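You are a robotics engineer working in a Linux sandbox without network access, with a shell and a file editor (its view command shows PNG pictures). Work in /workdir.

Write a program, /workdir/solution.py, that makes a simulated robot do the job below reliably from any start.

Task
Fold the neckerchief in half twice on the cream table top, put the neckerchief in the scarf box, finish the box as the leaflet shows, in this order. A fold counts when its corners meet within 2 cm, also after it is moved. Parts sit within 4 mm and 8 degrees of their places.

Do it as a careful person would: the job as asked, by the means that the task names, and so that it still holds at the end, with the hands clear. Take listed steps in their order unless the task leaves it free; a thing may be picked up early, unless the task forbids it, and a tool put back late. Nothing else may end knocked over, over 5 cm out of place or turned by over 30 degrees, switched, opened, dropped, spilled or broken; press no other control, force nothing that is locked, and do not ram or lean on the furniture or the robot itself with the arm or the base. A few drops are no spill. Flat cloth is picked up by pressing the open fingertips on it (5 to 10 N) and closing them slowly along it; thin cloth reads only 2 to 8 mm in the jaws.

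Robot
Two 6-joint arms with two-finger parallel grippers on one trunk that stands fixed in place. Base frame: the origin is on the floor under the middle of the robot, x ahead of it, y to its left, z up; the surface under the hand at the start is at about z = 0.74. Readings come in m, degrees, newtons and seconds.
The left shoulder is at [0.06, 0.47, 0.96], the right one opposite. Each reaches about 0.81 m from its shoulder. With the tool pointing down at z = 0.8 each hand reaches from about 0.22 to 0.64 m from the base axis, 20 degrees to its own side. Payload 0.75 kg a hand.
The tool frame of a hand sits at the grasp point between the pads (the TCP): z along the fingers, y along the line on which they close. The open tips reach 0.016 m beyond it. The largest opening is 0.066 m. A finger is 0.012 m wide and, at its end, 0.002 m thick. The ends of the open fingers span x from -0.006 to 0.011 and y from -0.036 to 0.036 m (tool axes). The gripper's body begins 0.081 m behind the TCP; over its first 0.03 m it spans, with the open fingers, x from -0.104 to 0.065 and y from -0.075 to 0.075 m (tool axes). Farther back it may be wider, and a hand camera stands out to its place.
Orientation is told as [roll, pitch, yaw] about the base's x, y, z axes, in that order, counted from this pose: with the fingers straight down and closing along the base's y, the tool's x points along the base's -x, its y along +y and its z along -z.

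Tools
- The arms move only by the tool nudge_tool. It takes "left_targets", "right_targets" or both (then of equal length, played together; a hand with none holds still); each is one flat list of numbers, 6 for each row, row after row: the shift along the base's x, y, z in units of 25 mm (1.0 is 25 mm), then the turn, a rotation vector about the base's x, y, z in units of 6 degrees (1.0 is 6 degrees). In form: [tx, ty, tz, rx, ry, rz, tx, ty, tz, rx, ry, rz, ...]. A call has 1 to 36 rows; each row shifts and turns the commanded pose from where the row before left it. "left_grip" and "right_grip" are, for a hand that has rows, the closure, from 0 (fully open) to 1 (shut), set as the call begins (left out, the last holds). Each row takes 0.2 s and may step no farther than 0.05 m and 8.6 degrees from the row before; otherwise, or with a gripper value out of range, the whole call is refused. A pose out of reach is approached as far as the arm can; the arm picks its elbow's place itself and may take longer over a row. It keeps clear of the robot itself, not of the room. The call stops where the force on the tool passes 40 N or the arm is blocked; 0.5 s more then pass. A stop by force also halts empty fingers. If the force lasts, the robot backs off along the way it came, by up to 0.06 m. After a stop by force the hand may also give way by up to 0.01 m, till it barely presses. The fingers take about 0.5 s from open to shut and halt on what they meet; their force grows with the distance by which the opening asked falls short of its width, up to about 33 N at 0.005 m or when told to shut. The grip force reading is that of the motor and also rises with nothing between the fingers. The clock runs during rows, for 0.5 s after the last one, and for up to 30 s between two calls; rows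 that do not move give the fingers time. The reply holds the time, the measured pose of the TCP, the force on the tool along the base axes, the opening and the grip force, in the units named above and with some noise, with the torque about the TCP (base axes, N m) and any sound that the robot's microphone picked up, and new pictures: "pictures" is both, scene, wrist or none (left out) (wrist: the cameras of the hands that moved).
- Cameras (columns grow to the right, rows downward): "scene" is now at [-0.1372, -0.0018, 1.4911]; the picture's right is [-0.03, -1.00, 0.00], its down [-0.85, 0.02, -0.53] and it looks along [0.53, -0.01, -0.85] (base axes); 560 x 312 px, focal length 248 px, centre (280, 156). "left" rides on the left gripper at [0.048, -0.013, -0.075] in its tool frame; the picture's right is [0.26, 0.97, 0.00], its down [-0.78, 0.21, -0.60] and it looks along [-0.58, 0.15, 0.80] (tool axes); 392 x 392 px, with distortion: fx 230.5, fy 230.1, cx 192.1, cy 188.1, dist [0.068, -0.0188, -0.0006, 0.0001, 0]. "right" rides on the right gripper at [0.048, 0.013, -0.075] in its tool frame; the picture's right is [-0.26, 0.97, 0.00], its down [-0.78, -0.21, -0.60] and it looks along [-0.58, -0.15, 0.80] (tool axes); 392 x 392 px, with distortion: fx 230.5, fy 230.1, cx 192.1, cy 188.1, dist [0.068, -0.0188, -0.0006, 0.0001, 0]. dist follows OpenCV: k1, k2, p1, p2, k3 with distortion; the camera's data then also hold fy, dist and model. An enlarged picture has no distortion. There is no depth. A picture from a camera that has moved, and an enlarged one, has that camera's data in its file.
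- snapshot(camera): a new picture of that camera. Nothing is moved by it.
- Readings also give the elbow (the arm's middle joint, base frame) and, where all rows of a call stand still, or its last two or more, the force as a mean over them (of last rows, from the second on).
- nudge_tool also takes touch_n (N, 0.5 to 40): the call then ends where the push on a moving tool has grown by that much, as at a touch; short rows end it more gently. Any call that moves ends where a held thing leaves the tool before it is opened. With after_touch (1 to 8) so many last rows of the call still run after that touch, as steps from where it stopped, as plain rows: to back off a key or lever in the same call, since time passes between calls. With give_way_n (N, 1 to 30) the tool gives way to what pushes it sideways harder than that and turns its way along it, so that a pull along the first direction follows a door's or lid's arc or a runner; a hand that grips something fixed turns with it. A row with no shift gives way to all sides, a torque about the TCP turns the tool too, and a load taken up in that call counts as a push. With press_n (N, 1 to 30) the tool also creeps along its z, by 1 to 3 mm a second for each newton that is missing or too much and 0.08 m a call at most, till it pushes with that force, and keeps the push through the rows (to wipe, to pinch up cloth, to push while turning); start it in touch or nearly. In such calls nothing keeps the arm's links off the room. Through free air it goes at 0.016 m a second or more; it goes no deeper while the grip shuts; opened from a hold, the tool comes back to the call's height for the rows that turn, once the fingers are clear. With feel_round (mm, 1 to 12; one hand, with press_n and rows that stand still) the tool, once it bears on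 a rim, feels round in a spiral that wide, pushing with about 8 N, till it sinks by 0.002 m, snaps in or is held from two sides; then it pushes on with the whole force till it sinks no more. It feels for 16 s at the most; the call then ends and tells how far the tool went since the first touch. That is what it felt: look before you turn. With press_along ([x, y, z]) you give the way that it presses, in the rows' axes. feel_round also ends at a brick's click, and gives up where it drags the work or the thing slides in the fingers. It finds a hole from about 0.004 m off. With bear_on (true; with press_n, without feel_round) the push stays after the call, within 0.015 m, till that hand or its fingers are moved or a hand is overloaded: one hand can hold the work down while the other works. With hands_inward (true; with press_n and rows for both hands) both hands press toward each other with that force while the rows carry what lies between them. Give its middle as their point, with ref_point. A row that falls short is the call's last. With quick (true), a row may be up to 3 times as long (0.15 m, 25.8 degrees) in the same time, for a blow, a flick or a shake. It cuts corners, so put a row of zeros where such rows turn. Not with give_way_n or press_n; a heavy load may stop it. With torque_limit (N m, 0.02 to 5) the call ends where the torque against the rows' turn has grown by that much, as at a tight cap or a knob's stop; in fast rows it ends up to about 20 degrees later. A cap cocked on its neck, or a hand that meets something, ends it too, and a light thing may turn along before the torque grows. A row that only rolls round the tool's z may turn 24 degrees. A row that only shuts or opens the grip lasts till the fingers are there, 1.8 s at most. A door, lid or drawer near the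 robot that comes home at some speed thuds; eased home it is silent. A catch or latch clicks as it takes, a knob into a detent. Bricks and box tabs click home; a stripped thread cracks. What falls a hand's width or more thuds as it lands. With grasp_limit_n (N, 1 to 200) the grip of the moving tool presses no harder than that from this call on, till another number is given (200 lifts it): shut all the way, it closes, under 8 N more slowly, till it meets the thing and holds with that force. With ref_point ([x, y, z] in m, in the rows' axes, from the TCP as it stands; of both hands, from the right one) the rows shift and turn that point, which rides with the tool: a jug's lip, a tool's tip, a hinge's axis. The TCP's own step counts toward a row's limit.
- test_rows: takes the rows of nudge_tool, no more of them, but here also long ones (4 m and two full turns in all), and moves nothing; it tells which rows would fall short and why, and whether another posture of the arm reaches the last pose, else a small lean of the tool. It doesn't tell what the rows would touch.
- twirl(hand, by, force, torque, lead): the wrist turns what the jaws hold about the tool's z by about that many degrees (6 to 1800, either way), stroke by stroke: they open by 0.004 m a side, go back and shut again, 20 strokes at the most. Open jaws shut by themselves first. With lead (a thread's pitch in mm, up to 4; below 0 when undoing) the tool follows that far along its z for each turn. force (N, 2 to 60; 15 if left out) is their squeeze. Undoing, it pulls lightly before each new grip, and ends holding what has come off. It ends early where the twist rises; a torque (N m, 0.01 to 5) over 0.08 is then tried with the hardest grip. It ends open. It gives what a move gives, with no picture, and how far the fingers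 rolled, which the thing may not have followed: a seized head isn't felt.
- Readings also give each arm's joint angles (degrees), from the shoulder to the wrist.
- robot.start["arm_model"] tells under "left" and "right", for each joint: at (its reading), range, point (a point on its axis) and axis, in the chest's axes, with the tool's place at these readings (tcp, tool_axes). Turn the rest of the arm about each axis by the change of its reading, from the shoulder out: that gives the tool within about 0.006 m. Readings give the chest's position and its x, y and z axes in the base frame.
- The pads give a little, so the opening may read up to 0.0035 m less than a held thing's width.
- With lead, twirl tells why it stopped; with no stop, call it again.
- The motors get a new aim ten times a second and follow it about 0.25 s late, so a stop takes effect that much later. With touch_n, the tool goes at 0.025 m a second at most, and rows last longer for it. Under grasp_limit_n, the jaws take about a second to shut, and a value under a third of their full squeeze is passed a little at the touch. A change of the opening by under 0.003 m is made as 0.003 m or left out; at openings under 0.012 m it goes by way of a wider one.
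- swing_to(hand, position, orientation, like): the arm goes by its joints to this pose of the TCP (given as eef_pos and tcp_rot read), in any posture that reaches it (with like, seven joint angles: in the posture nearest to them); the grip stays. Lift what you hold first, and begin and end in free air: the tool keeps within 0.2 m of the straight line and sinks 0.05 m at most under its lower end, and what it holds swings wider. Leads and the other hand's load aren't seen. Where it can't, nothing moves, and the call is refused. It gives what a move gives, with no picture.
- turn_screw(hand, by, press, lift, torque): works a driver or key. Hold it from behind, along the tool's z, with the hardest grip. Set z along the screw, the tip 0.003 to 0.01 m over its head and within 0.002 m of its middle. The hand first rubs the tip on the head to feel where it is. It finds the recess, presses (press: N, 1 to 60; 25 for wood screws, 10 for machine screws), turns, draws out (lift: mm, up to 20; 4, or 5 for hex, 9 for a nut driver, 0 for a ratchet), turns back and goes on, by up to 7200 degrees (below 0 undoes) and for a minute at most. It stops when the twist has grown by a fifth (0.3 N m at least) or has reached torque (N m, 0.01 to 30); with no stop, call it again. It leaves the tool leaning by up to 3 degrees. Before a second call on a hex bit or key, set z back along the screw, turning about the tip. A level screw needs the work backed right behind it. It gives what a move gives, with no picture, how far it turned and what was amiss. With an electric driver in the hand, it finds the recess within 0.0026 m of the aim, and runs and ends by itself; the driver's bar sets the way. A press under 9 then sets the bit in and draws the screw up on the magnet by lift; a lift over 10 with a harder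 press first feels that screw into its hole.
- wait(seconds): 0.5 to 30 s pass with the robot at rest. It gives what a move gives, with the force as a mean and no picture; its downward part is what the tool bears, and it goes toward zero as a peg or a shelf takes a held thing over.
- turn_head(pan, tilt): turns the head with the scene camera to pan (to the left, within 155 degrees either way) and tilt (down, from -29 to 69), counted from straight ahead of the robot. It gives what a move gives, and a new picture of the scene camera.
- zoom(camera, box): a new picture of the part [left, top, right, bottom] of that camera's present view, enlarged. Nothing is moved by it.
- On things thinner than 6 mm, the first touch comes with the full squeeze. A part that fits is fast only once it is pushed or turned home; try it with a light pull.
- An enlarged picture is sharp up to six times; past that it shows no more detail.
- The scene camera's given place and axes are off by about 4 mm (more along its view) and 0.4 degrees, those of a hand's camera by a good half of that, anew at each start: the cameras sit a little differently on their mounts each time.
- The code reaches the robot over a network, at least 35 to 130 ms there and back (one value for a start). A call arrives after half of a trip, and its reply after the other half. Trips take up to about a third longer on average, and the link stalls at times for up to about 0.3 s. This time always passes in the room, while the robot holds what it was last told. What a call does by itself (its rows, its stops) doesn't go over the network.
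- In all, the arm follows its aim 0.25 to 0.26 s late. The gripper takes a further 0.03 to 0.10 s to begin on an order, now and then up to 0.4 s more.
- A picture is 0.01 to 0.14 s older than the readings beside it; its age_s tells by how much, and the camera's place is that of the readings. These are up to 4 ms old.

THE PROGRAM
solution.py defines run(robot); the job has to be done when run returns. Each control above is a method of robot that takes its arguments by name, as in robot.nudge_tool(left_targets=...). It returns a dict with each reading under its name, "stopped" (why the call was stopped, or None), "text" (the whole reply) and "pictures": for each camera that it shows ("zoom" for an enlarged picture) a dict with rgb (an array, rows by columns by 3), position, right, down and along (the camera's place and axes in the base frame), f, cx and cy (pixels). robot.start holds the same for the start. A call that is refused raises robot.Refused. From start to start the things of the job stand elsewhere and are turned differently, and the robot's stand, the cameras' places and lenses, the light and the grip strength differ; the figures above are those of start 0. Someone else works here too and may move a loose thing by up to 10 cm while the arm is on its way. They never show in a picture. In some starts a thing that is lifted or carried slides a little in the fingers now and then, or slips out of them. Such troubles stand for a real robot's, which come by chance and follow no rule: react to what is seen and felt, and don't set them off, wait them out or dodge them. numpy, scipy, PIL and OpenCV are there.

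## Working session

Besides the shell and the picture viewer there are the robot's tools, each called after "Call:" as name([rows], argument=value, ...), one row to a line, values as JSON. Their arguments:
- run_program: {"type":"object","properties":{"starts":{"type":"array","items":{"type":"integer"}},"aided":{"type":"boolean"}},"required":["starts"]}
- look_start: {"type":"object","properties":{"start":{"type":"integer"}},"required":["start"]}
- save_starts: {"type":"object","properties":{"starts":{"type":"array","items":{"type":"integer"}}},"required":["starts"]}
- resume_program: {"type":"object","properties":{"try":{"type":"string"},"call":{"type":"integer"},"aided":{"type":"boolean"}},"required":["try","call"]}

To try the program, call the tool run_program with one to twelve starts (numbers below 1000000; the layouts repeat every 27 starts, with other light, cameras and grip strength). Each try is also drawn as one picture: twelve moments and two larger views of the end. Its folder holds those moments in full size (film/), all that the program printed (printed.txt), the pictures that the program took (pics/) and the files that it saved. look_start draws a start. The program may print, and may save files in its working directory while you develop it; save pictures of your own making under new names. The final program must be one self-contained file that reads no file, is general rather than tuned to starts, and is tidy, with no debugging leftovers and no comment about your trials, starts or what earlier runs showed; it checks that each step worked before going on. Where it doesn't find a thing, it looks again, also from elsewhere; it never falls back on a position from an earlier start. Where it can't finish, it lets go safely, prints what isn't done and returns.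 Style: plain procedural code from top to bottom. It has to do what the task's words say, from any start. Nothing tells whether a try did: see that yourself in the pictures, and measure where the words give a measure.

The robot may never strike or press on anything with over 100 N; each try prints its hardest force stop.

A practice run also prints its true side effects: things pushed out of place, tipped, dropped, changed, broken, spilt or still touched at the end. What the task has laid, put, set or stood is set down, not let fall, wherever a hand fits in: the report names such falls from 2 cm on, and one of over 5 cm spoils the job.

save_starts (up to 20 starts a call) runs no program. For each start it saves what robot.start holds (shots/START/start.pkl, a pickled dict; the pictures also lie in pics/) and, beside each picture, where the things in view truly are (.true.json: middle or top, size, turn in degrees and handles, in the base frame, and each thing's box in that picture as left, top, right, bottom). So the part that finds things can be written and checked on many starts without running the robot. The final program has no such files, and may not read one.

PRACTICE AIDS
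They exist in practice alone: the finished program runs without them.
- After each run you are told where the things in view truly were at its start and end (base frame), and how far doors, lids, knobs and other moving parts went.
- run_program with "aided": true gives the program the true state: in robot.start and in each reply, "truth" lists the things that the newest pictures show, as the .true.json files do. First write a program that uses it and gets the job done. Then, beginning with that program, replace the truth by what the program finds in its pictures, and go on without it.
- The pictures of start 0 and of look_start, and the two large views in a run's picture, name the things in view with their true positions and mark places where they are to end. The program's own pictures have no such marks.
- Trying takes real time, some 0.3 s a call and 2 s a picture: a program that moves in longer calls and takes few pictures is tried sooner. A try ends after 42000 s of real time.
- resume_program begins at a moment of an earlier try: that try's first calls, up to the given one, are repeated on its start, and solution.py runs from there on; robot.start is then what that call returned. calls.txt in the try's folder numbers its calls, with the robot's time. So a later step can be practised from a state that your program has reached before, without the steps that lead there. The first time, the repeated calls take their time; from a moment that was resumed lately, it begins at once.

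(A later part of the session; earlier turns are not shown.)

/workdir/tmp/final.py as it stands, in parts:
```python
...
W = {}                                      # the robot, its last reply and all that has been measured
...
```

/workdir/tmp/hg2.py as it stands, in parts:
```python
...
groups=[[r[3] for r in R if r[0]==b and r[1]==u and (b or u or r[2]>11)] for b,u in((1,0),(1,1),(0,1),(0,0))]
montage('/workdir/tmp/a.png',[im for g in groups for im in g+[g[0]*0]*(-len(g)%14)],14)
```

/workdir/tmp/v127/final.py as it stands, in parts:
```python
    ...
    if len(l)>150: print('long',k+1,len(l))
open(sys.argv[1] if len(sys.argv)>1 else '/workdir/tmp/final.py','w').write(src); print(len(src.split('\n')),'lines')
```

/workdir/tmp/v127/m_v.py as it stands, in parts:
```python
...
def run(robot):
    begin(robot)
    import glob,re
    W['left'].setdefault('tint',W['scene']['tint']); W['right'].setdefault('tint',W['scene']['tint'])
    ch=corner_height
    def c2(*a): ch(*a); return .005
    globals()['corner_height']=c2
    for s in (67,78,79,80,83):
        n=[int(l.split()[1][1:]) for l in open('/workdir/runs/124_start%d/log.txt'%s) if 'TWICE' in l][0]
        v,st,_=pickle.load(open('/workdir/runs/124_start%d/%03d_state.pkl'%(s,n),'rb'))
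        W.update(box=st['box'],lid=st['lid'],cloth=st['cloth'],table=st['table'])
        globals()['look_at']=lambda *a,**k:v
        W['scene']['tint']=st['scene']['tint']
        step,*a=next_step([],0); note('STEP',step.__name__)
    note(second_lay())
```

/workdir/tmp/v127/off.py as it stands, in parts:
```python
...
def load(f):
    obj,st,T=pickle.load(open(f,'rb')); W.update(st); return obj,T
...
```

Call:
run_program(starts=[131,132,134,135,136,137,138,139,140,141,142,143], aided=true)

```text
start 131: the program ran to its end; ended at 1254 s after 817 calls; force stops 0; side effects: none; picture: runs/127_start131/film.png
truly, at the start (base frame, m): neckerchief middle [0.448, 0.005, 0.761], its own corners [[0.415, 0.095, 0.741], [0.4, -0.027, 0.741], [0.452, -0.168, 0.741], [0.499, 0.066, 0.741]], 25% lying open; cream table top top [0.56, 0.0, 0.74], turned -90.0 degrees; scarf box top [0.359, -0.385, 0.744], turned -90.0 degrees; scarf box lid middle [0.374, 0.407, 0.766], turned -178.0 degrees; scent bottle middle [0.714, 0.423, 0.756], turned -139.0 degrees; cedar block middle [0.694, 0.229, 0.755], turned 60.0 degrees; ring case middle [0.613, 0.449, 0.755], turned -30.0 degrees; guest soap middle [0.597, -0.422, 0.754], turned 74.0 degrees; lip balm middle [0.581, -0.237, 0.754], turned -49.0 degrees; scarf box middle [0.39, -0.385, 0.76], turned -90.0 degrees; leaflet middle [0.806, -0.359, 0.873], turned -88.0 degrees
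truly, at the end (base frame, m): neckerchief middle [0.365, -0.38, 0.747], its own corners [[0.452, -0.278, 0.748], [0.454, -0.281, 0.746], [0.456, -0.284, 0.746], [0.449, -0.284, 0.749]], 26% lying open; cream table top top [0.56, 0.0, 0.74], turned -90.0 degrees; scarf box top [0.357, -0.386, 0.744], turned -90.0 degrees; scarf box lid middle [0.387, -0.386, 0.786], turned 90.0 degrees; scent bottle middle [0.512, -0.297, 0.76], turned -90.0 degrees; cedar block middle [0.512, -0.344, 0.759], turned 0.0 degrees; ring case middle [0.511, -0.388, 0.759], turned -91.0 degrees; scarf box middle [0.388, -0.386, 0.76], turned -90.0 degrees
The neckerchief lies folded in the box, the gifts are in their pockets and the lid is on.

start 132: the program ran to its end; ended at 946 s after 641 calls; force stops 0; side effects: none; picture: runs/127_start132/film.png
truly, at the start (base frame, m): neckerchief middle [0.431, -0.135, 0.758], its own corners [[0.406, -0.04, 0.748], [0.369, -0.142, 0.741], [0.37, -0.273, 0.742], [0.508, -0.111, 0.741]], 26% lying open; cream table top top [0.56, -0.1, 0.74], turned -90.0 degrees; scarf box top [0.359, -0.485, 0.744], turned -90.0 degrees; scarf box lid middle [0.385, 0.332, 0.766], turned 7.0 degrees; scent bottle middle [0.604, 0.046, 0.756], turned 168.0 degrees; cedar block middle [0.648, 0.385, 0.755], turned 169.0 degrees; ring case middle [0.57, 0.305, 0.755], turned 140.0 degrees; guest soap middle [0.612, -0.116, 0.754], turned 117.0 degrees; lip balm middle [0.641, -0.387, 0.754], turned 112.0 degrees; scarf box middle [0.39, -0.485, 0.76], turned -90.0 degrees
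truly, at the end (base frame, m): neckerchief middle [0.362, -0.476, 0.746], its own corners [[0.448, -0.38, 0.752], [0.446, -0.378, 0.747], [0.448, -0.374, 0.746], [0.453, -0.381, 0.745]], 26% lying open; cream table top top [0.56, -0.1, 0.74], turned -90.0 degrees; scarf box top [0.357, -0.489, 0.744], turned -90.0 degrees; scarf box lid middle [0.387, -0.488, 0.786], turned -90.0 degrees; scarf box middle [0.387, -0.489, 0.76], turned -90.0 degrees
The neckerchief lies folded in the box, the gifts are in their pockets and the lid is on.

start 134: the program ran to its end; ended at 2467 s after 1379 calls; force stops 0; side effects: none; picture: runs/127_start134/film.png
truly, at the start (base frame, m): neckerchief middle [0.507, -0.019, 0.758], its own corners [[0.535, 0.067, 0.741], [0.444, -0.016, 0.741], [0.469, -0.161, 0.741], [0.589, -0.022, 0.741]], 19% lying open; scarf box top [0.359, -0.385, 0.744], turned -90.0 degrees; scarf box lid middle [0.397, 0.478, 0.766], turned 1.0 degrees; scent bottle middle [0.558, 0.118, 0.756], turned -10.0 degrees; cedar block middle [0.62, 0.255, 0.755], turned 40.0 degrees; ring case middle [0.535, 0.207, 0.755], turned 127.0 degrees; guest soap middle [0.598, -0.295, 0.754], turned -17.0 degrees; lip balm middle [0.616, -0.164, 0.754], turned 164.0 degrees; scarf box middle [0.39, -0.385, 0.76], turned -90.0 degrees
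truly, at the end (base frame, m): neckerchief middle [0.349, -0.009, 0.747], its own corners [[0.432, 0.106, 0.743], [0.421, 0.098, 0.743], [0.388, 0.098, 0.751], [0.409, 0.094, 0.74]], 25% lying open; cream table top top [0.56, 0.0, 0.74], turned -90.0 degrees; scarf box top [0.359, -0.385, 0.744], turned -90.0 degrees; scarf box lid middle [0.397, 0.478, 0.766], turned 1.0 degrees; scent bottle middle [0.599, 0.341, 0.756], turned 0.0 degrees; cedar block middle [0.6, 0.501, 0.755], turned 90.0 degrees; ring case middle [0.598, 0.422, 0.755], turned 180.0 degrees; guest soap middle [0.578, -0.559, 0.754], turned 0.0 degrees; lip balm middle [0.498, -0.58, 0.754], turned -180.0 degrees; scarf box middle [0.39, -0.385, 0.76], turned -90.0 degrees
A step was cut short: the neckerchief is not folded and in the box
Not done: folding the neckerchief and putting it in the box; putting the gifts in their pockets; putting the lid on.

start 135: the program ran to its end; ended at 1985 s after 1283 calls; force stops 0; side effects: none; picture: runs/127_start135/film.png
truly, at the start (base frame, m): neckerchief middle [0.467, 0.0, 0.759], its own corners [[0.483, 0.082, 0.741], [0.401, -0.006, 0.741], [0.448, -0.144, 0.741], [0.556, -0.004, 0.741]], 22% lying open; scarf box top [0.359, -0.385, 0.744], turned -90.0 degrees; scarf box lid middle [0.422, 0.461, 0.766], turned -96.0 degrees; scent bottle middle [0.715, 0.154, 0.756], turned -11.0 degrees; cedar block middle [0.626, 0.424, 0.755], turned 90.0 degrees; ring case middle [0.594, 0.254, 0.755], turned 81.0 degrees; guest soap middle [0.575, -0.12, 0.754], turned 78.0 degrees; lip balm middle [0.613, -0.399, 0.754], turned -33.0 degrees; scarf box middle [0.39, -0.385, 0.76], turned -90.0 degrees
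truly, at the end (base frame, m): cream table top top [0.56, 0.0, 0.74], turned -90.0 degrees; scarf box top [0.352, -0.387, 0.744], turned -91.0 degrees; scarf box lid middle [0.383, -0.387, 0.786], turned -91.0 degrees; scarf box middle [0.382, -0.388, 0.76], turned -91.0 degrees
The neckerchief lies folded in the box, the gifts are in their pockets and the lid is on.

start 136: the program ran to its end; ended at 2310 s after 1514 calls; force stops 0; side effects: none; picture: runs/127_start136/film.png
truly, at the start (base frame, m): neckerchief middle [0.411, -0.02, 0.761], its own corners [[0.378, 0.086, 0.741], [0.364, -0.036, 0.741], [0.48, -0.151, 0.741], [0.441, 0.03, 0.741]], 25% lying open; cream table top top [0.56, 0.0, 0.74], turned -90.0 degrees; scarf box top [0.36, -0.385, 0.744], turned -90.0 degrees; scarf box lid middle [0.38, 0.41, 0.766], turned -95.0 degrees; scent bottle middle [0.721, 0.334, 0.756], turned -116.0 degrees; cedar block middle [0.661, 0.289, 0.755], turned 177.0 degrees; ring case middle [0.594, 0.123, 0.755], turned 52.0 degrees; guest soap middle [0.64, -0.383, 0.754], turned 91.0 degrees; lip balm middle [0.58, -0.353, 0.754], turned -31.0 degrees; scarf box middle [0.39, -0.385, 0.76], turned -90.0 degrees; leaflet middle [0.802, -0.232, 0.873], turned -91.0 degrees
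truly, at the end (base frame, m): neckerchief middle [0.341, -0.385, 0.747], its own corners [[0.433, -0.285, 0.745], [0.427, -0.284, 0.751], [0.428, -0.285, 0.751], [0.423, -0.288, 0.751]], 26% lying open; cream table top top [0.56, 0.0, 0.74], turned -90.0 degrees; scarf box top [0.346, -0.389, 0.744], turned -89.0 degrees; scarf box lid middle [0.377, -0.389, 0.786], turned -89.0 degrees; scent bottle middle [0.499, -0.297, 0.76], turned -89.0 degrees; cedar block middle [0.5, -0.344, 0.759], turned 91.0 degrees; ring case middle [0.499, -0.388, 0.759], turned 0.0 degrees; scarf box middle [0.377, -0.389, 0.76], turned -89.0 degrees
The neckerchief lies folded in the box, the gifts are in their pockets and the lid is on.

start 137: the program ran to its end; ended at 2431 s after 1243 calls; force stops 0; side effects: none; picture: runs/127_start137/film.png
truly, at the start (base frame, m): neckerchief middle [0.406, 0.063, 0.76], its own corners [[0.422, 0.143, 0.741], [0.341, 0.051, 0.741], [0.328, -0.071, 0.741], [0.514, 0.111, 0.742]], 23% lying open; cream table top top [0.56, 0.1, 0.74], turned -90.0 degrees; scarf box top [0.359, -0.285, 0.744], turned -90.0 degrees; scarf box lid middle [0.41, 0.488, 0.766], turned -90.0 degrees; scent bottle middle [0.627, 0.624, 0.756], turned 124.0 degrees; cedar block middle [0.454, 0.237, 0.755], turned 76.0 degrees; ring case middle [0.271, 0.223, 0.755], turned 82.0 degrees; guest soap middle [0.608, -0.227, 0.754], turned -61.0 degrees; lip balm middle [0.628, 0.02, 0.754], turned 34.0 degrees; scarf box middle [0.39, -0.285, 0.76], turned -90.0 degrees; leaflet middle [0.775, -0.287, 0.873], turned -98.0 degrees
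truly, at the end (base frame, m): neckerchief middle [0.403, 0.078, 0.744], its own corners [[0.62, 0.236, 0.741], [0.526, 0.019, 0.742], [0.231, -0.071, 0.749], [0.232, 0.257, 0.741]], 73% lying open; cream table top top [0.56, 0.1, 0.74], turned -90.0 degrees; scarf box top [0.359, -0.285, 0.744], turned -90.0 degrees; scarf box lid middle [0.41, 0.488, 0.766], turned -90.0 degrees; scent bottle middle [0.627, 0.624, 0.756], turned 124.0 degrees; cedar block middle [0.358, 0.683, 0.755], turned 135.0 degrees; ring case middle [0.258, 0.682, 0.755], turned 135.0 degrees; guest soap middle [0.585, -0.459, 0.754], turned -90.0 degrees; lip balm middle [0.436, 0.679, 0.754], turned 1.0 degrees
A step was cut short: the neckerchief is not folded and in the box
Not done: folding the neckerchief and putting it in the box; putting the gifts in their pockets; putting the lid on.

start 138: the program ran to its end; ended at 2930 s after 1656 calls; force stops 0; side effects: none; picture: runs/127_start138/film.png
truly, at the start (base frame, m): neckerchief middle [0.424, -0.053, 0.758], its own corners [[0.427, 0.051, 0.741], [0.36, -0.06, 0.741], [0.418, -0.197, 0.741], [0.545, -0.014, 0.743]], 24% lying open; cream table top top [0.56, 0.0, 0.74], turned -90.0 degrees; scarf box top [0.359, -0.385, 0.744], turned -90.0 degrees; scarf box lid middle [0.39, 0.458, 0.766], turned -3.0 degrees; scent bottle middle [0.447, 0.209, 0.756], turned -179.0 degrees; cedar block middle [0.602, 0.135, 0.755], turned 47.0 degrees; ring case middle [0.545, 0.248, 0.755], turned -84.0 degrees; guest soap middle [0.658, -0.32, 0.754], turned 150.0 degrees; lip balm middle [0.594, -0.331, 0.754], turned -82.0 degrees; scarf box middle [0.39, -0.385, 0.76], turned -90.0 degrees; leaflet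 middle [0.805, -0.263, 0.873], turned -87.0 degrees
truly, at the end (base frame, m): neckerchief middle [0.355, -0.378, 0.746], its own corners [[0.45, -0.282, 0.745], [0.447, -0.281, 0.748], [0.443, -0.281, 0.75], [0.434, -0.293, 0.764]], 26% lying open; cream table top top [0.56, 0.0, 0.74], turned -90.0 degrees; scarf box top [0.345, -0.385, 0.744], turned -92.0 degrees; scarf box lid middle [0.375, -0.386, 0.786], turned -92.0 degrees; scent bottle middle [0.503, -0.3, 0.76], turned 88.0 degrees; cedar block middle [0.501, -0.348, 0.759], turned -2.0 degrees; scarf box middle [0.375, -0.386, 0.76], turned -92.0 degrees
The neckerchief lies folded in the box, the gifts are in their pockets and the lid is on.

start 139: the program ran to its end; ended at 2494 s after 1355 calls; force stops 0; side effects: none; picture: runs/127_start139/film.png
truly, at the start (base frame, m): neckerchief middle [0.447, 0.159, 0.759], its own corners [[0.431, 0.244, 0.741], [0.391, 0.153, 0.741], [0.406, -0.017, 0.741], [0.509, 0.177, 0.741]], 27% lying open; cream table top top [0.56, 0.1, 0.74], turned -90.0 degrees; scarf box top [0.359, -0.285, 0.744], turned -90.0 degrees; scarf box lid middle [0.432, 0.501, 0.766], turned -84.0 degrees; scent bottle middle [0.682, 0.542, 0.756], turned -42.0 degrees; cedar block middle [0.743, 0.293, 0.755], turned 9.0 degrees; ring case middle [0.47, 0.293, 0.755], turned 60.0 degrees; guest soap middle [0.376, -0.054, 0.754], turned -178.0 degrees; lip balm middle [0.645, -0.189, 0.754], turned 58.0 degrees; scarf box middle [0.39, -0.285, 0.76], turned -90.0 degrees
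truly, at the end (base frame, m): neckerchief middle [0.402, 0.062, 0.744], its own corners [[0.217, -0.103, 0.741], [0.241, 0.245, 0.741], [0.613, 0.23, 0.741], [0.542, -0.14, 0.741]], 86% lying open; cream table top top [0.56, 0.1, 0.74], turned -90.0 degrees; scarf box top [0.359, -0.285, 0.744], turned -90.0 degrees; scarf box lid middle [0.432, 0.501, 0.766], turned -84.0 degrees; scent bottle middle [0.682, 0.542, 0.756], turned -42.0 degrees; cedar block middle [0.743, 0.293, 0.755], turned 9.0 degrees; ring case middle [0.318, 0.683, 0.755], turned 45.0 degrees; guest soap middle [0.374, -0.481, 0.754], turned 90.0 degrees; lip balm middle [0.579, -0.461, 0.754], turned -1.0 degrees
A step was cut short: the neckerchief is not folded and in the box
Not done: folding the neckerchief and putting it in the box; putting the gifts in their pockets; putting the lid on.

start 140: the program ran to its end; ended at 1808 s after 1115 calls; force stops 0; side effects: none; picture: runs/127_start140/film.png
truly, at the start (base frame, m): neckerchief middle [0.438, -0.102, 0.76], its own corners [[0.411, -0.018, 0.741], [0.373, -0.146, 0.741], [0.442, -0.26, 0.741], [0.513, -0.087, 0.741]], 26% lying open; cream table top top [0.56, -0.05, 0.74], turned -90.0 degrees; scarf box top [0.36, -0.435, 0.744], turned -90.0 degrees; scarf box lid middle [0.39, 0.309, 0.766], turned -169.0 degrees; scent bottle middle [0.645, 0.379, 0.756], turned -21.0 degrees; cedar block middle [0.584, 0.284, 0.755], turned -15.0 degrees; ring case middle [0.597, 0.055, 0.755], turned 47.0 degrees; guest soap middle [0.585, -0.314, 0.754], turned -162.0 degrees; lip balm middle [0.631, -0.141, 0.754], turned -35.0 degrees; scarf box middle [0.39, -0.435, 0.76], turned -90.0 degrees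; leaflet middle [0.803, -0.461, 0.873], turned -86.0 degrees
truly, at the end (base frame, m): neckerchief middle [0.358, -0.422, 0.746], its own corners [[0.447, -0.327, 0.755], [0.449, -0.327, 0.749], [0.449, -0.323, 0.745], [0.448, -0.325, 0.745]], 26% lying open; cream table top top [0.56, -0.05, 0.74], turned -90.0 degrees; scarf box top [0.351, -0.432, 0.744], turned -91.0 degrees; scarf box lid middle [0.381, -0.432, 0.786], turned 89.0 degrees; scarf box middle [0.381, -0.432, 0.76], turned -91.0 degrees
The neckerchief lies folded in the box, the gifts are in their pockets and the lid is on.

start 141: the program ran to its end; ended at 2434 s after 1445 calls; force stops 1, the hardest at 48 N; side effects: none; picture: runs/127_start141/film.png
truly, at the start (base frame, m): neckerchief middle [0.38, -0.123, 0.76], its own corners [[0.414, -0.033, 0.741], [0.317, -0.112, 0.741], [0.323, -0.27, 0.741], [0.467, -0.089, 0.741]], 22% lying open; cream table top top [0.56, -0.1, 0.74], turned -90.0 degrees; scarf box top [0.36, -0.485, 0.744], turned -90.0 degrees; scarf box lid middle [0.367, 0.352, 0.766], turned -171.0 degrees; scent bottle middle [0.558, 0.107, 0.756], turned -157.0 degrees; cedar block middle [0.614, -0.121, 0.755], turned -166.0 degrees; ring case middle [0.555, 0.393, 0.755], turned 146.0 degrees; guest soap middle [0.604, -0.235, 0.754], turned 100.0 degrees; lip balm middle [0.582, -0.404, 0.754], turned 137.0 degrees; scarf box middle [0.39, -0.485, 0.76], turned -90.0 degrees; leaflet middle [0.778, -0.477, 0.873], turned -94.0 degrees
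truly, at the end (base frame, m): cream table top top [0.56, -0.1, 0.74], turned -90.0 degrees; scarf box top [0.357, -0.484, 0.744], turned -90.0 degrees; scarf box lid middle [0.387, -0.484, 0.786], turned 90.0 degrees; scarf box middle [0.388, -0.485, 0.76], turned -90.0 degrees
The neckerchief lies folded in the box, the gifts are in their pockets and the lid is on.

start 142: the program ran to its end; ended at 2430 s after 1301 calls; force stops 0; side effects: none; picture: runs/127_start142/film.png
truly, at the start (base frame, m): neckerchief middle [0.444, -0.026, 0.758], its own corners [[0.457, 0.071, 0.741], [0.377, -0.013, 0.741], [0.404, -0.171, 0.741], [0.536, -0.028, 0.741]], 26% lying open; cream table top top [0.56, 0.0, 0.74], turned -90.0 degrees; scarf box top [0.359, -0.385, 0.744], turned -90.0 degrees; scarf box lid middle [0.383, 0.35, 0.766], turned -87.0 degrees; scent bottle middle [0.638, 0.102, 0.756], turned -154.0 degrees; cedar block middle [0.718, 0.218, 0.755], turned -161.0 degrees; ring case middle [0.487, 0.581, 0.755], turned 26.0 degrees; guest soap middle [0.547, -0.199, 0.754], turned -62.0 degrees; lip balm middle [0.581, -0.369, 0.754], turned -113.0 degrees; scarf box middle [0.39, -0.385, 0.76], turned -90.0 degrees; leaflet middle [0.804, -0.288, 0.873], turned -92.0 degrees
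truly, at the end (base frame, m): neckerchief middle [0.433, -0.008, 0.743], its own corners [[0.243, 0.144, 0.741], [0.255, -0.168, 0.741], [0.622, -0.202, 0.75], [0.6, 0.165, 0.751]], 90% lying open; cream table top top [0.56, 0.0, 0.74], turned -90.0 degrees; scarf box top [0.359, -0.385, 0.744], turned -90.0 degrees; scarf box lid middle [0.414, 0.397, 0.766], turned -87.0 degrees; scent bottle middle [0.604, 0.36, 0.756], turned -134.0 degrees; cedar block middle [0.607, 0.463, 0.755], turned -137.0 degrees; ring case middle [0.487, 0.581, 0.755], turned 26.0 degrees; guest soap middle [0.578, -0.562, 0.754], turned -90.0 degrees; lip balm middle [0.497, -0.581, 0.754], turned -89.0 degrees; scarf box middle [0.39, -0.385, 0.76], turned -90.0 degrees
A step was cut short: the neckerchief is not folded and in the box
Not done: folding the neckerchief and putting it in the box; putting the gifts in their pockets; putting the lid on.

start 143: the program ran to its end; ended at 2491 s after 1326 calls; force stops 0; side effects: none; picture: runs/127_start143/film.png
truly, at the start (base frame, m): neckerchief middle [0.487, -0.034, 0.759], its own corners [[0.471, 0.055, 0.741], [0.434, -0.062, 0.741], [0.464, -0.208, 0.741], [0.537, 0.018, 0.741]], 23% lying open; cream table top top [0.56, 0.0, 0.74], turned -90.0 degrees; scarf box top [0.359, -0.385, 0.744], turned -90.0 degrees; scarf box lid middle [0.419, 0.438, 0.766], turned -28.0 degrees; scent bottle middle [0.529, 0.194, 0.756], turned -71.0 degrees; cedar block middle [0.693, 0.355, 0.755], turned -64.0 degrees; ring case middle [0.338, 0.018, 0.755], turned 37.0 degrees; guest soap middle [0.572, -0.153, 0.754], turned 88.0 degrees; lip balm middle [0.665, -0.444, 0.754], turned -176.0 degrees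; scarf box middle [0.39, -0.385, 0.76], turned -90.0 degrees
truly, at the end (base frame, m): neckerchief middle [0.407, -0.026, 0.746], its own corners [[0.228, -0.227, 0.741], [0.597, -0.179, 0.75], [0.496, 0.136, 0.741], [0.249, 0.091, 0.764]], 82% lying open; cream table top top [0.56, 0.0, 0.74], turned -90.0 degrees; scarf box top [0.36, -0.387, 0.744], turned -91.0 degrees; scarf box lid middle [0.496, 0.396, 0.766], turned -31.0 degrees; scent bottle middle [0.687, 0.278, 0.756], turned 0.0 degrees; cedar block middle [0.693, 0.355, 0.755], turned -64.0 degrees; ring case middle [0.283, -0.58, 0.755], turned -44.0 degrees; guest soap middle [0.585, -0.562, 0.754], turned 90.0 degrees; lip balm middle [0.665, -0.444, 0.754], turned -176.0 degrees; scarf box middle [0.39, -0.387, 0.76], turned -91.0 degrees
A step was cut short: the neckerchief is not folded and in the box
Not done: folding the neckerchief and putting it in the box; putting the gifts in their pockets; putting the lid on.
```

```bash
cd /workdir && python3 tmp/seq.py 127; python3 tmp/bx.py 127 2>&1 | tail -40; for d in runs/127_*; do echo $d $(stat -c %y $d/log.txt | cut -c12-19) $(tail -1 $d/log.txt | cut -d' ' -f1); done
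```

```text
131 @165 H+.b353:49/z5,1 F1:11,15[7 -2 13][8 2 13] F2:377[6 -2 10][8 1 8] F2:13L1 @699 BOX:xL1 @742 BOX
132 @145 H+.b128:47/z3,2 F1:15,18[9 5 14][7 -2 10] F2:14L3 @426 BOX
134 @252 H379:x Hx.b219:36/z9,1 E^:x E+.b:49/z7,1 F1:10,18[8 4 10][8 -3 14] F2:64 H+.b123:48/z6,22 F1:12,43[2 -2 6][1 1 7 S] Hx.b124:38/z16,1 E+.b:46/z1,1 F1:13,18[1 -1 9 N8] Hx.b122:36/z9,1 E+.b:49/z1,6 F1:10,14[3 -4 8][-1 -1 0] F2:52 Hx.b123:37/z16,1 El^:x E+.b:49/z1,1 E^:x El^:x E+.b:49/z1,1 F1:14,22[6 2 7][3 -1 4] F2:45
135 @210 Hx.b126:39/z1,1 E+.b:49/z2,1 F1:7,12[7 -3 14][2 -3 8] F2:36 H+.b128:48/z1,5 F1:14,15[10 -2 13][4 4 4] F2:385[9 -2 13][3 2 5] F2:378 Hx.b185:36/z3,4 E+.b:49/z3,5 F1:7,15[6 -2 13][4 0 4] F2:362 H+.b123:49/z5,1 F1:14,15[5 -1 12][6 -1 9] F2:9L6 @1377 BOX
136 @172 Hx.b163:x E:x E+.b:49/z3,1 F1:12,15[6 2 2][12 0 15] F2:389[3 3 -1][13 0 15] F2:380 Hx.b123:38/z10,1 E+.b:47/z8,1 E+.b:49/z8,1 F1:12,13[0 -3 6][7 5 12] F2:26 Hx.b208:43/z1,1 Ex.b:44/z1,1 E+.b:49/z1,7 F1:10,14[11 2 11][1 -1 -1] F2:39 H+.b122:49/z1,1 F1:9,13[8 -2 13][4 3 7] F2:9L6 @1697 BOX
137 @221 H+.b129:49/z5,1 F1:16,16[12 1 20][3 -4 5 N7] Hx.b131:29/z3,1 E^:39/z1,2 Ex.b:42/z3,2 El^:x E+.b:49/z1,1 F1:14,22[9 1 15][8 -2 11 N12] Hx.b130:39/z1,16 E:34/z1,9 E^:x Hl^144:x E+.b:39/z1,7 E:41/z1,7 Ex.b:45/z1,8 F1:12,14[2 -2 6][6 -1 16 N6] Hx.b130:38/z1,4 F1:11,19[6 0 10][5 -1 18 N6] F2:32L8 @1686 BOX fetch:x H+.b129:44/z15,8 E^:40/z11,1 Hx.b133:43/z9,11 E^:36/z10,5 E+.b:44/z14,11 E^:x Hx.b172:x
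138 @211 H+.b306:48/z1,1 F1:12,15[7 -3 13][7 3 7] F2:15 H398:x Hx.b122:39/z1,1 Hx.b214:35/z9,5 Er^:x E+.b:49/z1,1 F1:10,21[4 -1 7][4 -3 5] F2:21 Hx.b134:38/z1,1 Ex.b:48/z3,1 E^:x E:x Ex.b:45/z6,15 E+.b:48/z5,16 F1:16,22[4 0 14][7 3 9] F2:27L11 @2228 BOX
139 @172 Hx.b130:x E^:31/z1,1 Ex.b:38/z1,1 E^:35/z1,1 Ex.b:44/z2,1 E^:x Hx.b126:x Hx.b132:42/z1,4 E^:x E:x Er^:x E:x E+.b:49/z5,2 F1:14,19[9 -1 10][10 3 11] F2:30 H+.b125:47/z6,1 F1:13,17[5 1 11 N4][1 1 16] F2:51 H+.b126:49/z6,4 F1:14,19[12 -2 17 N6][10 3 14] F2:37 H+.b232:49/z1,1 F1:14,23[8 6 14][3 -4 6] F2:27 Hx.b198:x Hx.b146:40/z1,1
140 @223 Hx.b169:x H+.b134:49/z9,8 F1:16,23[12 -1 20 S] Hx.b143:x Hr^146:30/z2,1 E+.b:49/z1,3 F1:14,39[-2 -2 10 N9] H+.b127:49/z5,7 F1:12,19[10 3 18][9 -4 15] F2:17L4 @1267 BOX
141 @229 H33:x H+.b280:47/z3,6 F1:14,36[11 5 6][1 -2 10 N5] F2:63L19 H+.b122:48/z3,1 F1:13,19[2 -1 5][7 2 9] F2:27 H232:x H35:x H+.b216:46/z1,1 F1:12,13[12 1 15][3 -2 6] F2:395[11 1 14][3 -1 4] F2:395[11 1 13][3 -1 4] F2:395 Hr^134:x E+.b:49/z6,8 F1:14,19[13 0 18][8 -2 11] F2:53L4 @1986 BOX
142 @227 H+.b304:43/z1,1 F1:11,15[7 -2 12][1 -2 5] F2:47 Hx.b186:29/z1,9 Hx.b132:37/z2,1 E:39/z2,1 E+.b:47/z3,1 F1:11,14[5 -2 12][6 6 8] F2:175 Hx.b224:48/z1,1 E^:x E+.b:48/z1,14 F1:21,38[8 0 16 N9] Hx.b129:x H+.b136:45/z11,1 Ex.b:39/z5,11 E:41/z3,11 E^:x H34:x Hx.b208:x Er^:28/z1,4 E+.b:43/z10,11
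143 @191 fetch:x Hx.b294:49/z19,5 E:49/z19,4 F1:22,31[10 1 13][-5 -5 1 N7] Hx.b189:37/z1,11 E:37/z1,12 El^:x El^:x E+.b:49/z11,1 F1:20,35[9 2 18 S] Hx.b188:38/z1,1 Er^:28/z2,1 E+.b:45/z2,15 E+.b:49/z13,1 E^:x E:x H+.b128:48/z1,10 F1:19,37[8 -3 18 N13] H+.b124:49/z9,1 F1:19,37[8 0 10 S] H+.b123:49/z1,11 F1:19,26[7 -3 9 N10] Hx.b174:x E:x Hx.b228:33/z10,1
127_131 D-4,-5 B4,0 C-4,0 A-10,0 =14 | 13 T[ 3  5  1 -5] L[1]
     BOX D-4,-4 B2,-1 C-2,1 A-5,3 =8 I[5 5]
127_132 D-6,6^7 B-2,-1 C2,1 A-12,0 =14 | 13 T[ -3   6   0 -11] L[3]
     BOX D-2,2^6 B-2,0 C2,0 A-6,6 =9 I[1 -3]
127_134 D0,-16^8 B-2,-14^6 C2,14 A-43,-32 =65 | 63 T[16 -5  5 -2]
127_134 D0,-12^16 B20,-18 C-20,18 A-8,10 =52 | 51 T[10  9 -4 -4]
127_134 D-2,-40^10 B-4,-6 C4,6 A-7,-18 =46 | 45
127_135 D-4,-10 B0,-14 C0,14 A-18,16 =35 | 36 T[16  2 -1 -3]
127_135 D-2,-3 B-2,-1 C2,1 A-6,-2 =8 | 9 T[-1  3 -1 -5] L[6]
     BOX D-2,-2^5 B-1,0 C1,0 A-3,6 =9 I[1 4]
127_136 D-8,-10^5 B6,-8 C-6,8 A-10,12 =25 | 25 T[20 11  8  5]
127_136 D-8,-29^8 B-1,-7 C1,7 A-6,-2 =37 | 38
127_136 D-8,-2 B0,2 C0,-2 A-4,0 =8 | 8 T[ 5  7 -1 -6] L[6]
     BOX D-4,-2^6 B0,0^5 C0,0^5 A0,6 =10 I[3 7]
127_137 D10,-2^13 B-10,-12^11 C10,12^5 A8,4 =31 | 32 T[ 8  1  8 -4] L[8]
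127_138 D-8,-6 B2,-6 C-2,6 A-12,-2 =15 | 15 T[10  4  5  0]
127_138 D-7,10 B3,9 C-3,-9 A-12,-6 =21 | 21 T[ -4   3  -7 -23]
127_138 D-19,-8^19 B0,-1 C0,1 A-2,1 =27 | 26 T[1 7 0 0] L[11]
     BOX D-12,-11^19 B0,-2^5 C0,2 A-1,5 =27 I[3 8]
127_139 D-24,8^11 B-2,6 C2,-6^8 A-11,-1 =29 | 29 T[  0  19   0 -12]
127_139 D-16,-2^8 B-4,-22 C4,22 A-14,27 =50 | 50 T[21 17 21  9]
127_139 D2,-16^12 B10,-14 C-10,14^10 A0,2 =36 | 36 T[25  3 10 -4]
127_139 D-4,-5 B0,-10 C0,10^11 A-22,6^5 =27 | 27 T[15 -1  3  0]
127_140 D-2,-4^9 B-4,0 C4,0 A2,-16 =17 | 17 T[2 2 4 1] L[4]
     BOX D-2,-1^9 B-2,0 C2,0 A0,0 =9 I[0 1]
127_141 D33,-16^20 B6,-28^6 C-6,28 A-9,16 =61 | 63 T[  3  -3 -27   4] L[19]
127_141 D0,-6^8 B-2,-2 C2,2 A-34,-35 =52 | 52 T[-1 -1  0 -2] L[4]
     BOX D-2,-3^10 B-1,-1^5 C1,1^5 A-1,2 =11 I[1 6]
127_142 D-2,-4 B22,-10 C-22,10 A-12,4 =47 | 47 T[ 5 14  9  4]
runs/127_start131 13:32:30 1252
runs/127_start132 13:15:26 943
runs/127_start134 14:37:58 2463
runs/127_start135 14:06:11 1982
runs/127_start136 14:19:14 2307
runs/127_start137 14:33:52 2424
runs/127_start138 14:46:19 2927
runs/127_start139 14:45:01 2484
runs/127_start140 14:01:02 1805
runs/127_start141 14:27:37 2432
runs/127_start142 14:39:34 2421
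runs/127_start143 14:45:32 2484
```

```bash
cd /workdir && grep -E "TROUBLE|EXC|!!" runs/127_*/log.txt | cut -c10-260 | head -60
```

```text
start134/log.txt:787 #383 !! nudge_tool None ['left hand out of reach, approached as far as the arm can: row 10 (row 10: joint 2 at its end (1 is at the shoulder); short by 0.026 m and 15.0 degrees)']
start134/log.txt:1202 #635 !! nudge_tool None ['right hand out of reach, approached as far as the arm can: row 8 (row 8: joint 2 at its end (1 is at the shoulder); short by 0.009 m and 4.0 degrees)']
start134/log.txt:2463 #1379 EXC Trouble('the neckerchief is not folded and in the box') fold_into_box<run
start135/log.txt:1873 #1197 !! nudge_tool stopped in row 5 (right hand): it sank and bears again, or is held from two sides; the commanded pose is now the measured one []
start136/log.txt:2222 #1441 !! nudge_tool stopped in row 8 (left hand): the held thing left the tool; the commanded pose is now the measured one []
start137/log.txt:984 #502 !! nudge_tool stopped in row 3 (right hand): the held thing left the tool; the commanded pose is now the measured one []
start137/log.txt:1280 #651 !! nudge_tool stopped in row 3 (right hand): the held thing left the tool; the commanded pose is now the measured one []
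start137/log.txt:2424 #1243 EXC Trouble('the neckerchief is not folded and in the box') fold_into_box<run
start138/log.txt:1941 #972 !! nudge_tool stopped in row 3 (left hand): the held thing left the tool; the commanded pose is now the measured one []
start138/log.txt:2702 #1480 !! nudge_tool stopped in row 5 (right hand): it sank and bears again, or is held from two sides; the commanded pose is now the measured one []
start139/log.txt:904 #485 !! nudge_tool stopped in row 3 (right hand): the held thing left the tool; the commanded pose is now the measured one []
start139/log.txt:1004 #537 !! nudge_tool stopped in row 3 (right hand): the held thing left the tool; the commanded pose is now the measured one []
start139/log.txt:2484 #1355 EXC Trouble('the neckerchief is not folded and in the box') fold_into_box<run
start141/log.txt:254 #154 !! nudge_tool stopped in row 3 (right hand): the held thing left the tool; the commanded pose is now the measured one []
start141/log.txt:974 #543 !! nudge_tool stopped in row 5 (right hand): the held thing left the tool; the commanded pose is now the measured one []
start141/log.txt:1582 #839 !! nudge_tool stopped in row 1 (right hand): the force on the tool passed its limit at 48 N (the readings are from after the stop); the commanded pose is now the measured one []
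start142/log.txt:1031 #559 !! nudge_tool None ['left hand out of reach, approached as far as the arm can: row 5 (row 5: the arm is stretched; short by 0.013 m and 0.0 degrees)']
start142/log.txt:1975 #1075 !! nudge_tool stopped in row 3 (left hand): the held thing left the tool; the commanded pose is now the measured one []
start142/log.txt:2067 #1127 !! nudge_tool stopped in row 3 (right hand): the held thing left the tool; the commanded pose is now the measured one []
start142/log.txt:2162 #1171 !! nudge_tool None ['left hand out of reach, approached as far as the arm can: row 9 (row 9: joint 2 at its end (1 is at the shoulder); short by 0.007 m and 4.0 degrees)']
start142/log.txt:2421 #1301 EXC Trouble('the neckerchief is not folded and in the box') fold_into_box<run
start143/log.txt:1521 #820 !! nudge_tool stopped in row 2 (right hand): the held thing left the tool; the commanded pose is now the measured one []
start143/log.txt:2290 #1233 !! nudge_tool None ['right hand out of reach, approached as far as the arm can: row 9 (row 9: the arm is stretched; short by 0.004 m and 2.0 degrees)']
start143/log.txt:2484 #1326 EXC Trouble('the neckerchief is not folded and in the box') fold_into_box<run
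```

```bash
cd /workdir && cat tmp/f20.py; for r in 123 124 125 126 127; do python3 tmp/f20.py $r; done 2>&1 | cut -c1-200
```

```text
import sys,glob,re,numpy as np
def cs(l): return np.array([float(x) for x in l.split('[')[1].split(']')[0].split()])
rows=[]
for run in sys.argv[1:]:
 for d in sorted(glob.glob('/workdir/runs/%s_start*'%run)):
    t=None
    for l in open(d+'/log.txt'):
        p=l.split()
        if len(p)<4: continue
        if p[2]=='STEP' and p[3]=='second_fold': t=run+'_'+d.split('start')[1]+p[1]; st=None; continue
        if t is None: continue
        if p[2]=='step': t+=' s%.1f/b%.1f'%(cs(l).sum(),cs(l)[0]); st=cs(l).sum()
        if p[2]=='pinched': t+=' '+' '.join(h[0].upper()+'%d'%(float(x)*1e4) for h,x in re.findall(r"'(\w+)', ([\d.e-]+)",l))
        if p[2]=='bar': t+=' (%s)'%','.join('%d'%(float(x)*1e4) for x in l.split('[')[-1].split(']')[0].split(',')) if '(' not in t else ''
        if p[2]=='STATE' and p[3]=='MEET': rows.append((st if st is not None else -9,t+' -> '+p[-1])); t=None
for r in sorted(rows): print(r[1])
123_72#390 s3.7/b-0.8 R27 L19 L51 (35,22) -> 21
123_62#378 s5.3/b1.8 R22 L20 L35 (22,22) -> 26
123_69#733 s5.3/b1.8 R19 L124 (124,19) -> 22
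123_73#483 s7.5/b2.0 R20 L16 L39 (23,20) -> 16
124_83#250 s2.4/b3.9 s1.3/b-1.7 R26 L0 -> 352
124_86#287 s2.0/b-1.0 R38 L16 (16,19) -> 332
124_82#381 s2.6/b-0.4 R19 -> 359
124_83#630 s2.8/b-0.2 R26 L31 (28,26) -> 30
124_80#332 s3.7/b-0.8 R28 L43 (32,28) -> 48
124_78#209 s4.2/b0.7 R28 L16 (16,21) -> 16
124_79#302 s4.3/b1.3 R22 L31 (31,19) -> 21
124_82#348 s4.7/b-0.8 R19 -> 375
124_85#567 s4.9/b3.9 R22 L100 (30,22) -> 26
124_67#343 s5.5/b0.0 R21 L21 (21,21) -> 16
125_115#427 s-0.4/b2.1 s-0.5/b-2.5 R0 -> 376
125_114#311 s0.4/b-0.1 R18 -> 368
125_114#286 s1.1/b0.6 R0 -> 384
125_115#390 s1.3/b-0.2 R18 -> 376
125_130#526 s2.1/b-0.4 R25 L18 (18,25) -> 49
125_114#428 s2.3/b0.8 R21 L32 (32,21) -> 13
125_130#203 s2.4/b-0.1 R0 -> 388
125_110#230 s2.5/b3.0 R22 L18 (18,20) -> 47
125_130#226 s2.7/b3.2 R22 L25 (22,22) -> 15
125_113#322 s3.1/b2.1 R19 -> 374
125_117#397 s3.1/b2.6 R31 L146 (31,20) -> 20
125_109#270 s3.4/b-1.1 R21 L21 (21,23) -> 19
125_133#320 s3.5/b-2.0 R30 L27 (27,23) -> 21
125_130#415 s3.6/b3.1 R14 -> 372
125_112#314 s4.1/b1.1 R0 -> 384
125_112#337 s4.2/b1.7 R50 L104 (22,23) -> 36
125_108#316 s4.8/b2.3 R23 L18 (18,21) -> 33
125_111#297 s5.8/b1.8 R30 L27 (27,23) -> 20
125_113#345 s8.6/b-0.9 R18 -> 368
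126_127#562 s-3.9/b1.1 s-4.3/b-5.8 s-3.7/b-2.7 -> 391
126_127#225 s-2.5/b-2.0 R25 L45 (20,20) -> 227
126_127#496 s-3.8/b-0.8 s-4.5/b-4.0 s-2.4/b-5.4 -> 392
126_119#467 s-1.0/b-0.5 R36 L103 (23,28) -> 15
126_124#273 s-1.1/b0.4 s-1.4/b-3.9 s-0.9/b-0.4 R17 -> 367
126_121#306 s-1.0/b0.0 s-1.1/b-3.1 s-0.9/b-1.4 R27 L34 (31,16) -> 173
126_124#322 s-0.8/b-0.8 R46 L40 (36,26) -> 62
126_121#261 s-1.1/b1.4 s-2.5/b-6.5 s-0.4/b1.1 -> 393
126_125#407 s0.0/b-1.0 R19 -> 376
126_120#245 s0.2/b-0.3 R20 L37 (37,20) -> 13
126_123#471 s-0.5/b0.5 s-0.2/b-3.2 s0.5/b0.0 R0 -> 390
126_126#297 s0.9/b0.9 R22 L100 (30,19) -> 21
126_125#266 s1.2/b0.2 R28 L31 (28,22) -> 45
126_125#430 s7.2/b1.7 R5 -> 369
127_142#629 s-1.0/b2.0 s-1.2/b-5.2 s-0.7/b-0.7 R21 L30 (30,17) -> 175
127_134#971 s0.4/b1.9 s-0.7/b-4.2 s0.1/b0.1 R21 L108 (18,15) -> 52
127_137#805 s-0.3/b0.7 s0.2/b0.2 R23 L20 (20,23) -> 32
127_142#330 s0.2/b1.2 s0.3/b-0.2 R25 L34 (28,21) -> 47
127_138#1089 s0.3/b-0.2 R30 L42 (35,28) -> 27
127_139#1131 s0.3/b-0.7 R27 L27 (27,23) -> 27
127_136#337 s0.3/b-2.2 R16 -> 380
127_139#937 s0.8/b0.3 R23 L27 (23,23) -> 37
127_138#784 s1.0/b-0.5 R38 L42 (26,22) -> 21
127_136#300 s1.0/b2.0 s1.3/b-1.2 R0 -> 389
127_139#784 s1.4/b3.4 s1.4/b-1.6 R27 L15 (15,23) -> 51
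127_141#508 s1.5/b-2.0 R20 L132 (26,20) -> 27
127_139#617 s2.1/b-0.9 R27 L30 (27,23) -> 30
127_135#747 s2.5/b-1.5 R23 L26 (23,22) -> 9
127_136#962 s2.5/b-1.0 R27 L27 (27,23) -> 9
127_134#1324 s2.6/b1.1 R51 L30 (27,21) -> 45
127_131#329 s2.8/b-1.7 R39 L16 (16,21) -> 13
127_136#553 s2.9/b0.4 R23 L35 (31,23) -> 26
127_135#431 s2.9/b-1.1 R19 -> 385
127_135#631 s2.9/b-2.6 R19 -> 362
127_141#320 s3.2/b-4.3 s3.8/b7.3 s3.0/b-0.5 R20 L26 (26,17) -> 63
127_131#304 s3.1/b1.6 R18 -> 377
127_138#303 s1.0/b2.5 s3.3/b-0.7 R26 L14 (16,22) -> 15
127_135#278 s3.4/b-0.6 R23 L23 (23,22) -> 36
127_134#539 s3.8/b3.3 R27 L54 (18,21) -> 64
127_141#847 s3.9/b-4.1 s3.6/b6.1 s4.2/b-0.8 R0 -> 395
127_141#788 s4.3/b-2.2 R0 -> 395
127_132#179 s4.3/b1.8 R25 L32 (32,25) -> 14
127_141#812 s4.4/b-3.6 s4.5/b3.0 R0 -> 395
127_136#802 s4.6/b-1.9 R27 L129 (27,23) -> 39
127_140#624 s4.8/b1.3 R22 L30 (27,20) -> 17
127_141#1021 s5.0/b-3.0 R40 L26 (26,20) -> 53
127_135#456 s8.3/b-0.7 R19 -> 378
```

```bash
cd /workdir && cat tmp/bx.py; cat tmp/seq.py; ls runs/127_start134 | head -70 | tr '\n' ' '
```

```text
import sys,glob,re,numpy as np,os
def cs(l): return np.array([float(x) for x in l.split('[')[1].split(']')[0].split()])
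def show(c,o,ang):
    a=np.radians(ang); u=np.array([np.cos(a),np.sin(a),0]); v=np.array([np.sin(a),-np.cos(a),0]); c=c[o]; m=max(np.linalg.norm(c[i]-c[j]) for i in range(4) for j in range(i))
    ref=(c[1]+c[2])/2; z=c[:,2].min()
    return ' '.join('%s%d,%d%s'%(n,round((p-ref)@u),round((p-ref)@v),'^%d'%(p[2]-z) if p[2]-z>4 else '') for n,p in zip('DBCA',c))+' =%d'%m
for run in sys.argv[1:]:
 for d in sorted(glob.glob('/workdir/runs/%s_start*'%run),key=lambda d:int(d.split('start')[1])):
    if not os.path.exists(d+'/log.txt'): continue
    t=''; r=run+'_'+d.split('start')[1]; o=None
    for l in open(d+'/log.txt'):
        p=l.split()
        if len(p)<4: continue
        if p[2]=='STATE' and p[3]!='MEET':
            last=cs(l).reshape(4,3)*1000
            if t and '|' not in t: t+=' | '+show(last,o,90).split('=')[1]
        if p[2]=='STEP' and p[3] not in('box_square','GOOD'):
            if t: print(t)
            t=''
            if p[3]=='first_fold': far=np.argsort(-last[:,0])[:2]; far=far[np.argsort(-last[far,1])]; nr=[k for k in np.argsort(-last[:,1]) if k not in far]; o=[far[0],nr[0],nr[1],far[1]]
        if o is None: continue
        if p[2]=='right' and p[4]!='MEET':
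            t=r+' '+show(cs(l).reshape(4,3)*1000,o,0)
            if int(t.split('=')[1])>70: t=''
        if not t: continue
        if p[2] in('TWICE','LOW') and p[2][0]+'[' not in t: t+=' %s%s'%(p[2][0],cs(l).round().astype(int))
        if p[2]=='IN' : ib=' I[%d %d]'%tuple(cs(l).round())
        if p[2]=='BOXED' and p[3]!='MEET': t+='\n     BOX '+show(cs(l).reshape(4,3)*1000,o,90)+ib
    if t: print(t)
import sys,glob,re,numpy as np
N={'spread_from_heap':'H','spread_by_edge':'E','first_fold':'F1','second_fold':'F2','box_square':'BOX','fetch_cloth':'fetch','GOOD':'GOOD'}
def cs(l): return np.array([float(x) for x in l.split('[')[1].split(']')[0].split()])
for run in sys.argv[1:]:
 for d in sorted(glob.glob('/workdir/runs/%s_start*'%run),key=lambda d:int(d.split('start')[1])):
    out=[]; t0=None; res=''
    for l in open(d+'/log.txt'):
        p=l.split()
        if len(p)<3: continue
        p+=['']
        if p[2]=='STEP':
            out.append(('@%s '%p[0] if t0 is None or 'box' in p[3] else '')+N.get(p[3],p[3])); t0=float(p[0])
        if not out: continue
        if p[2]=='STATE' and p[3]!='MEET':
            c=cs(l).reshape(4,3)*1000; o=float(p[-2]); out[-1]+='%d'%(float(p[0])-t0) if 'H' in out[-1] else ''
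            if o>.8: k=np.argsort(-c[:,0])[:2]; k=k[np.argsort(c[k,1])]; out[-1]+=':%d/z%d,%d'%(nodes,*(c[k,2]-740))
            elif 'F' not in out[-1]: out[-1]+=':x'
        if p[2]=='NODES': nodes=int(p[4])
        if p[2]=='FAR': out[-1]+={'--':'+','T-':'l','-T':'r','TT':'t','x':'x'}[p[4]]
        if p[2]=='RELEASE': out[-1]+='.'+p[3]
        if p[2]=='AWAY': out[-1]+='^'
        if p[2]=='TUCKED': out[-1]+='T'
        if p[2]=='STATE' and p[3]=='MEET' and 'F2' in out[-1]: out[-1]+=':'+p[-2]
        if p[2]=='STATE' and p[3]=='MEET' and 'F1' in out[-1]: out[-1]+=':%s,%s'%tuple(re.findall(r'\((\d+),',l))
        if p[2]=='ONCE': out[-1]+='[%d %d %d%s%s]'%(*cs(l)[:3].round(),' S'*int(cs(l)[3]),' N%d'%cs(l)[4] if len(cs(l))>4 and cs(l)[4]>3.9 else '')
        if p[2]=='LOW': out[-1]+='L%d'%round(cs(l)[0])
        if p[2]=='TROUBLE': out[-1]+='!'
    print(d.split('start')[1],' '.join(out))
1006_close_right.pkl 1008_step.pkl 1012_close_left.pkl 1022_spine.pkl 1048_state.pkl 1048_tip.pkl 1049_close_left.pkl 1060_trail.pkl 1061_tip.pkl 1062_close_right.pkl 1074_trail.pkl 1077_tip.pkl 1078_close_right.pkl 1098_laid.pkl 1109_state.pkl 1110_close_left.pkl 1110_close_right.pkl 1133_laid.pkl 1147_state.pkl 1148_close_left.pkl 1148_close_right.pkl 1169_laid.pkl 1188_state.pkl 1189_close_left.pkl 1189_close_right.pkl 1220_state.pkl 1221_close_left.pkl 1221_close_right.pkl 1240_laid.pkl 1253_state.pkl 1254_close_left.pkl 1254_close_right.pkl 1276_laid.pkl 1291_state.pkl 1292_close_left.pkl 1292_close_right.pkl 1324_state.pkl 1325_close_right.pkl 1335_close_right.pkl 1337_step.pkl 1341_close_left.pkl 1351_spine.pkl 1379_state.pkl 163_state.pkl 163_tip.pkl 164_close_left.pkl 176_trail.pkl 177_tip.pkl 178_close_right.pkl 195_trail.pkl 196_tip.pkl 197_close_right.pkl 209_trail.pkl 216_trail.pkl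 217_tip.pkl 218_close_right.pkl 230_trail.pkl 237_trail.pkl 238_tip.pkl 239_close_right.pkl 251_trail.pkl 258_trail.pkl 259_tip.pkl 260_close_right.pkl 272_trail.pkl 279_trail.pkl 280_tip.pkl 281_close_right.pkl 294_trail.pkl 297_tip.pkl 
```

```bash
cd /workdir && cat > tmp/f21.py <<'E'
import sys,glob,re,pickle,numpy as np,cv2
G={}; exec(open('/workdir/tmp/final.py').read(),G); W=G['W']
def crop(f,low,high,cell):
    v,w,_=pickle.load(open(f,'rb')); W.update(w)
    return np.ascontiguousarray(G['plan_of'](v,low,high,.003,cell)[0][::-1,::-1])
def cs(l): return np.array([float(x) for x in l.split('[')[1].split(']')[0].split()])
tiles=[]
for d in sorted(glob.glob('/workdir/runs/127_start*')):
    t=None
    for l in open(d+'/log.txt'):
        p=l.split()
        if len(p)<4: continue
        if p[2]=='STEP': t=p[1][1:] if p[3]=='second_fold' else None
        if p[2]=='STATE' and p[3]!='MEET': c=cs(l).reshape(4,3).mean(0)
        if t and p[2]=='STATE' and p[3]=='MEET' and int(p[-1])<200:
            a=crop(d+'/%03d_state.pkl'%int(p[1][1:]),c[:2]-.235,c[:2]+.065,.001)[:300,:300]
            a=np.ascontiguousarray(a); cv2.putText(a,'%s#%s %s'%(d[-3:],t,p[-1]),(100,14),0,.5,(0,0,0),1); tiles.append(a); t=None
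while len(tiles)%5: tiles.append(tiles[0]*0)
cv2.imwrite('/workdir/tmp/a.png',np.vstack([np.hstack(tiles[i:i+5]) for i in range(0,len(tiles),5)])[...,::-1]); print(len(tiles))
E
python3 tmp/f21.py
```

```text
25
```

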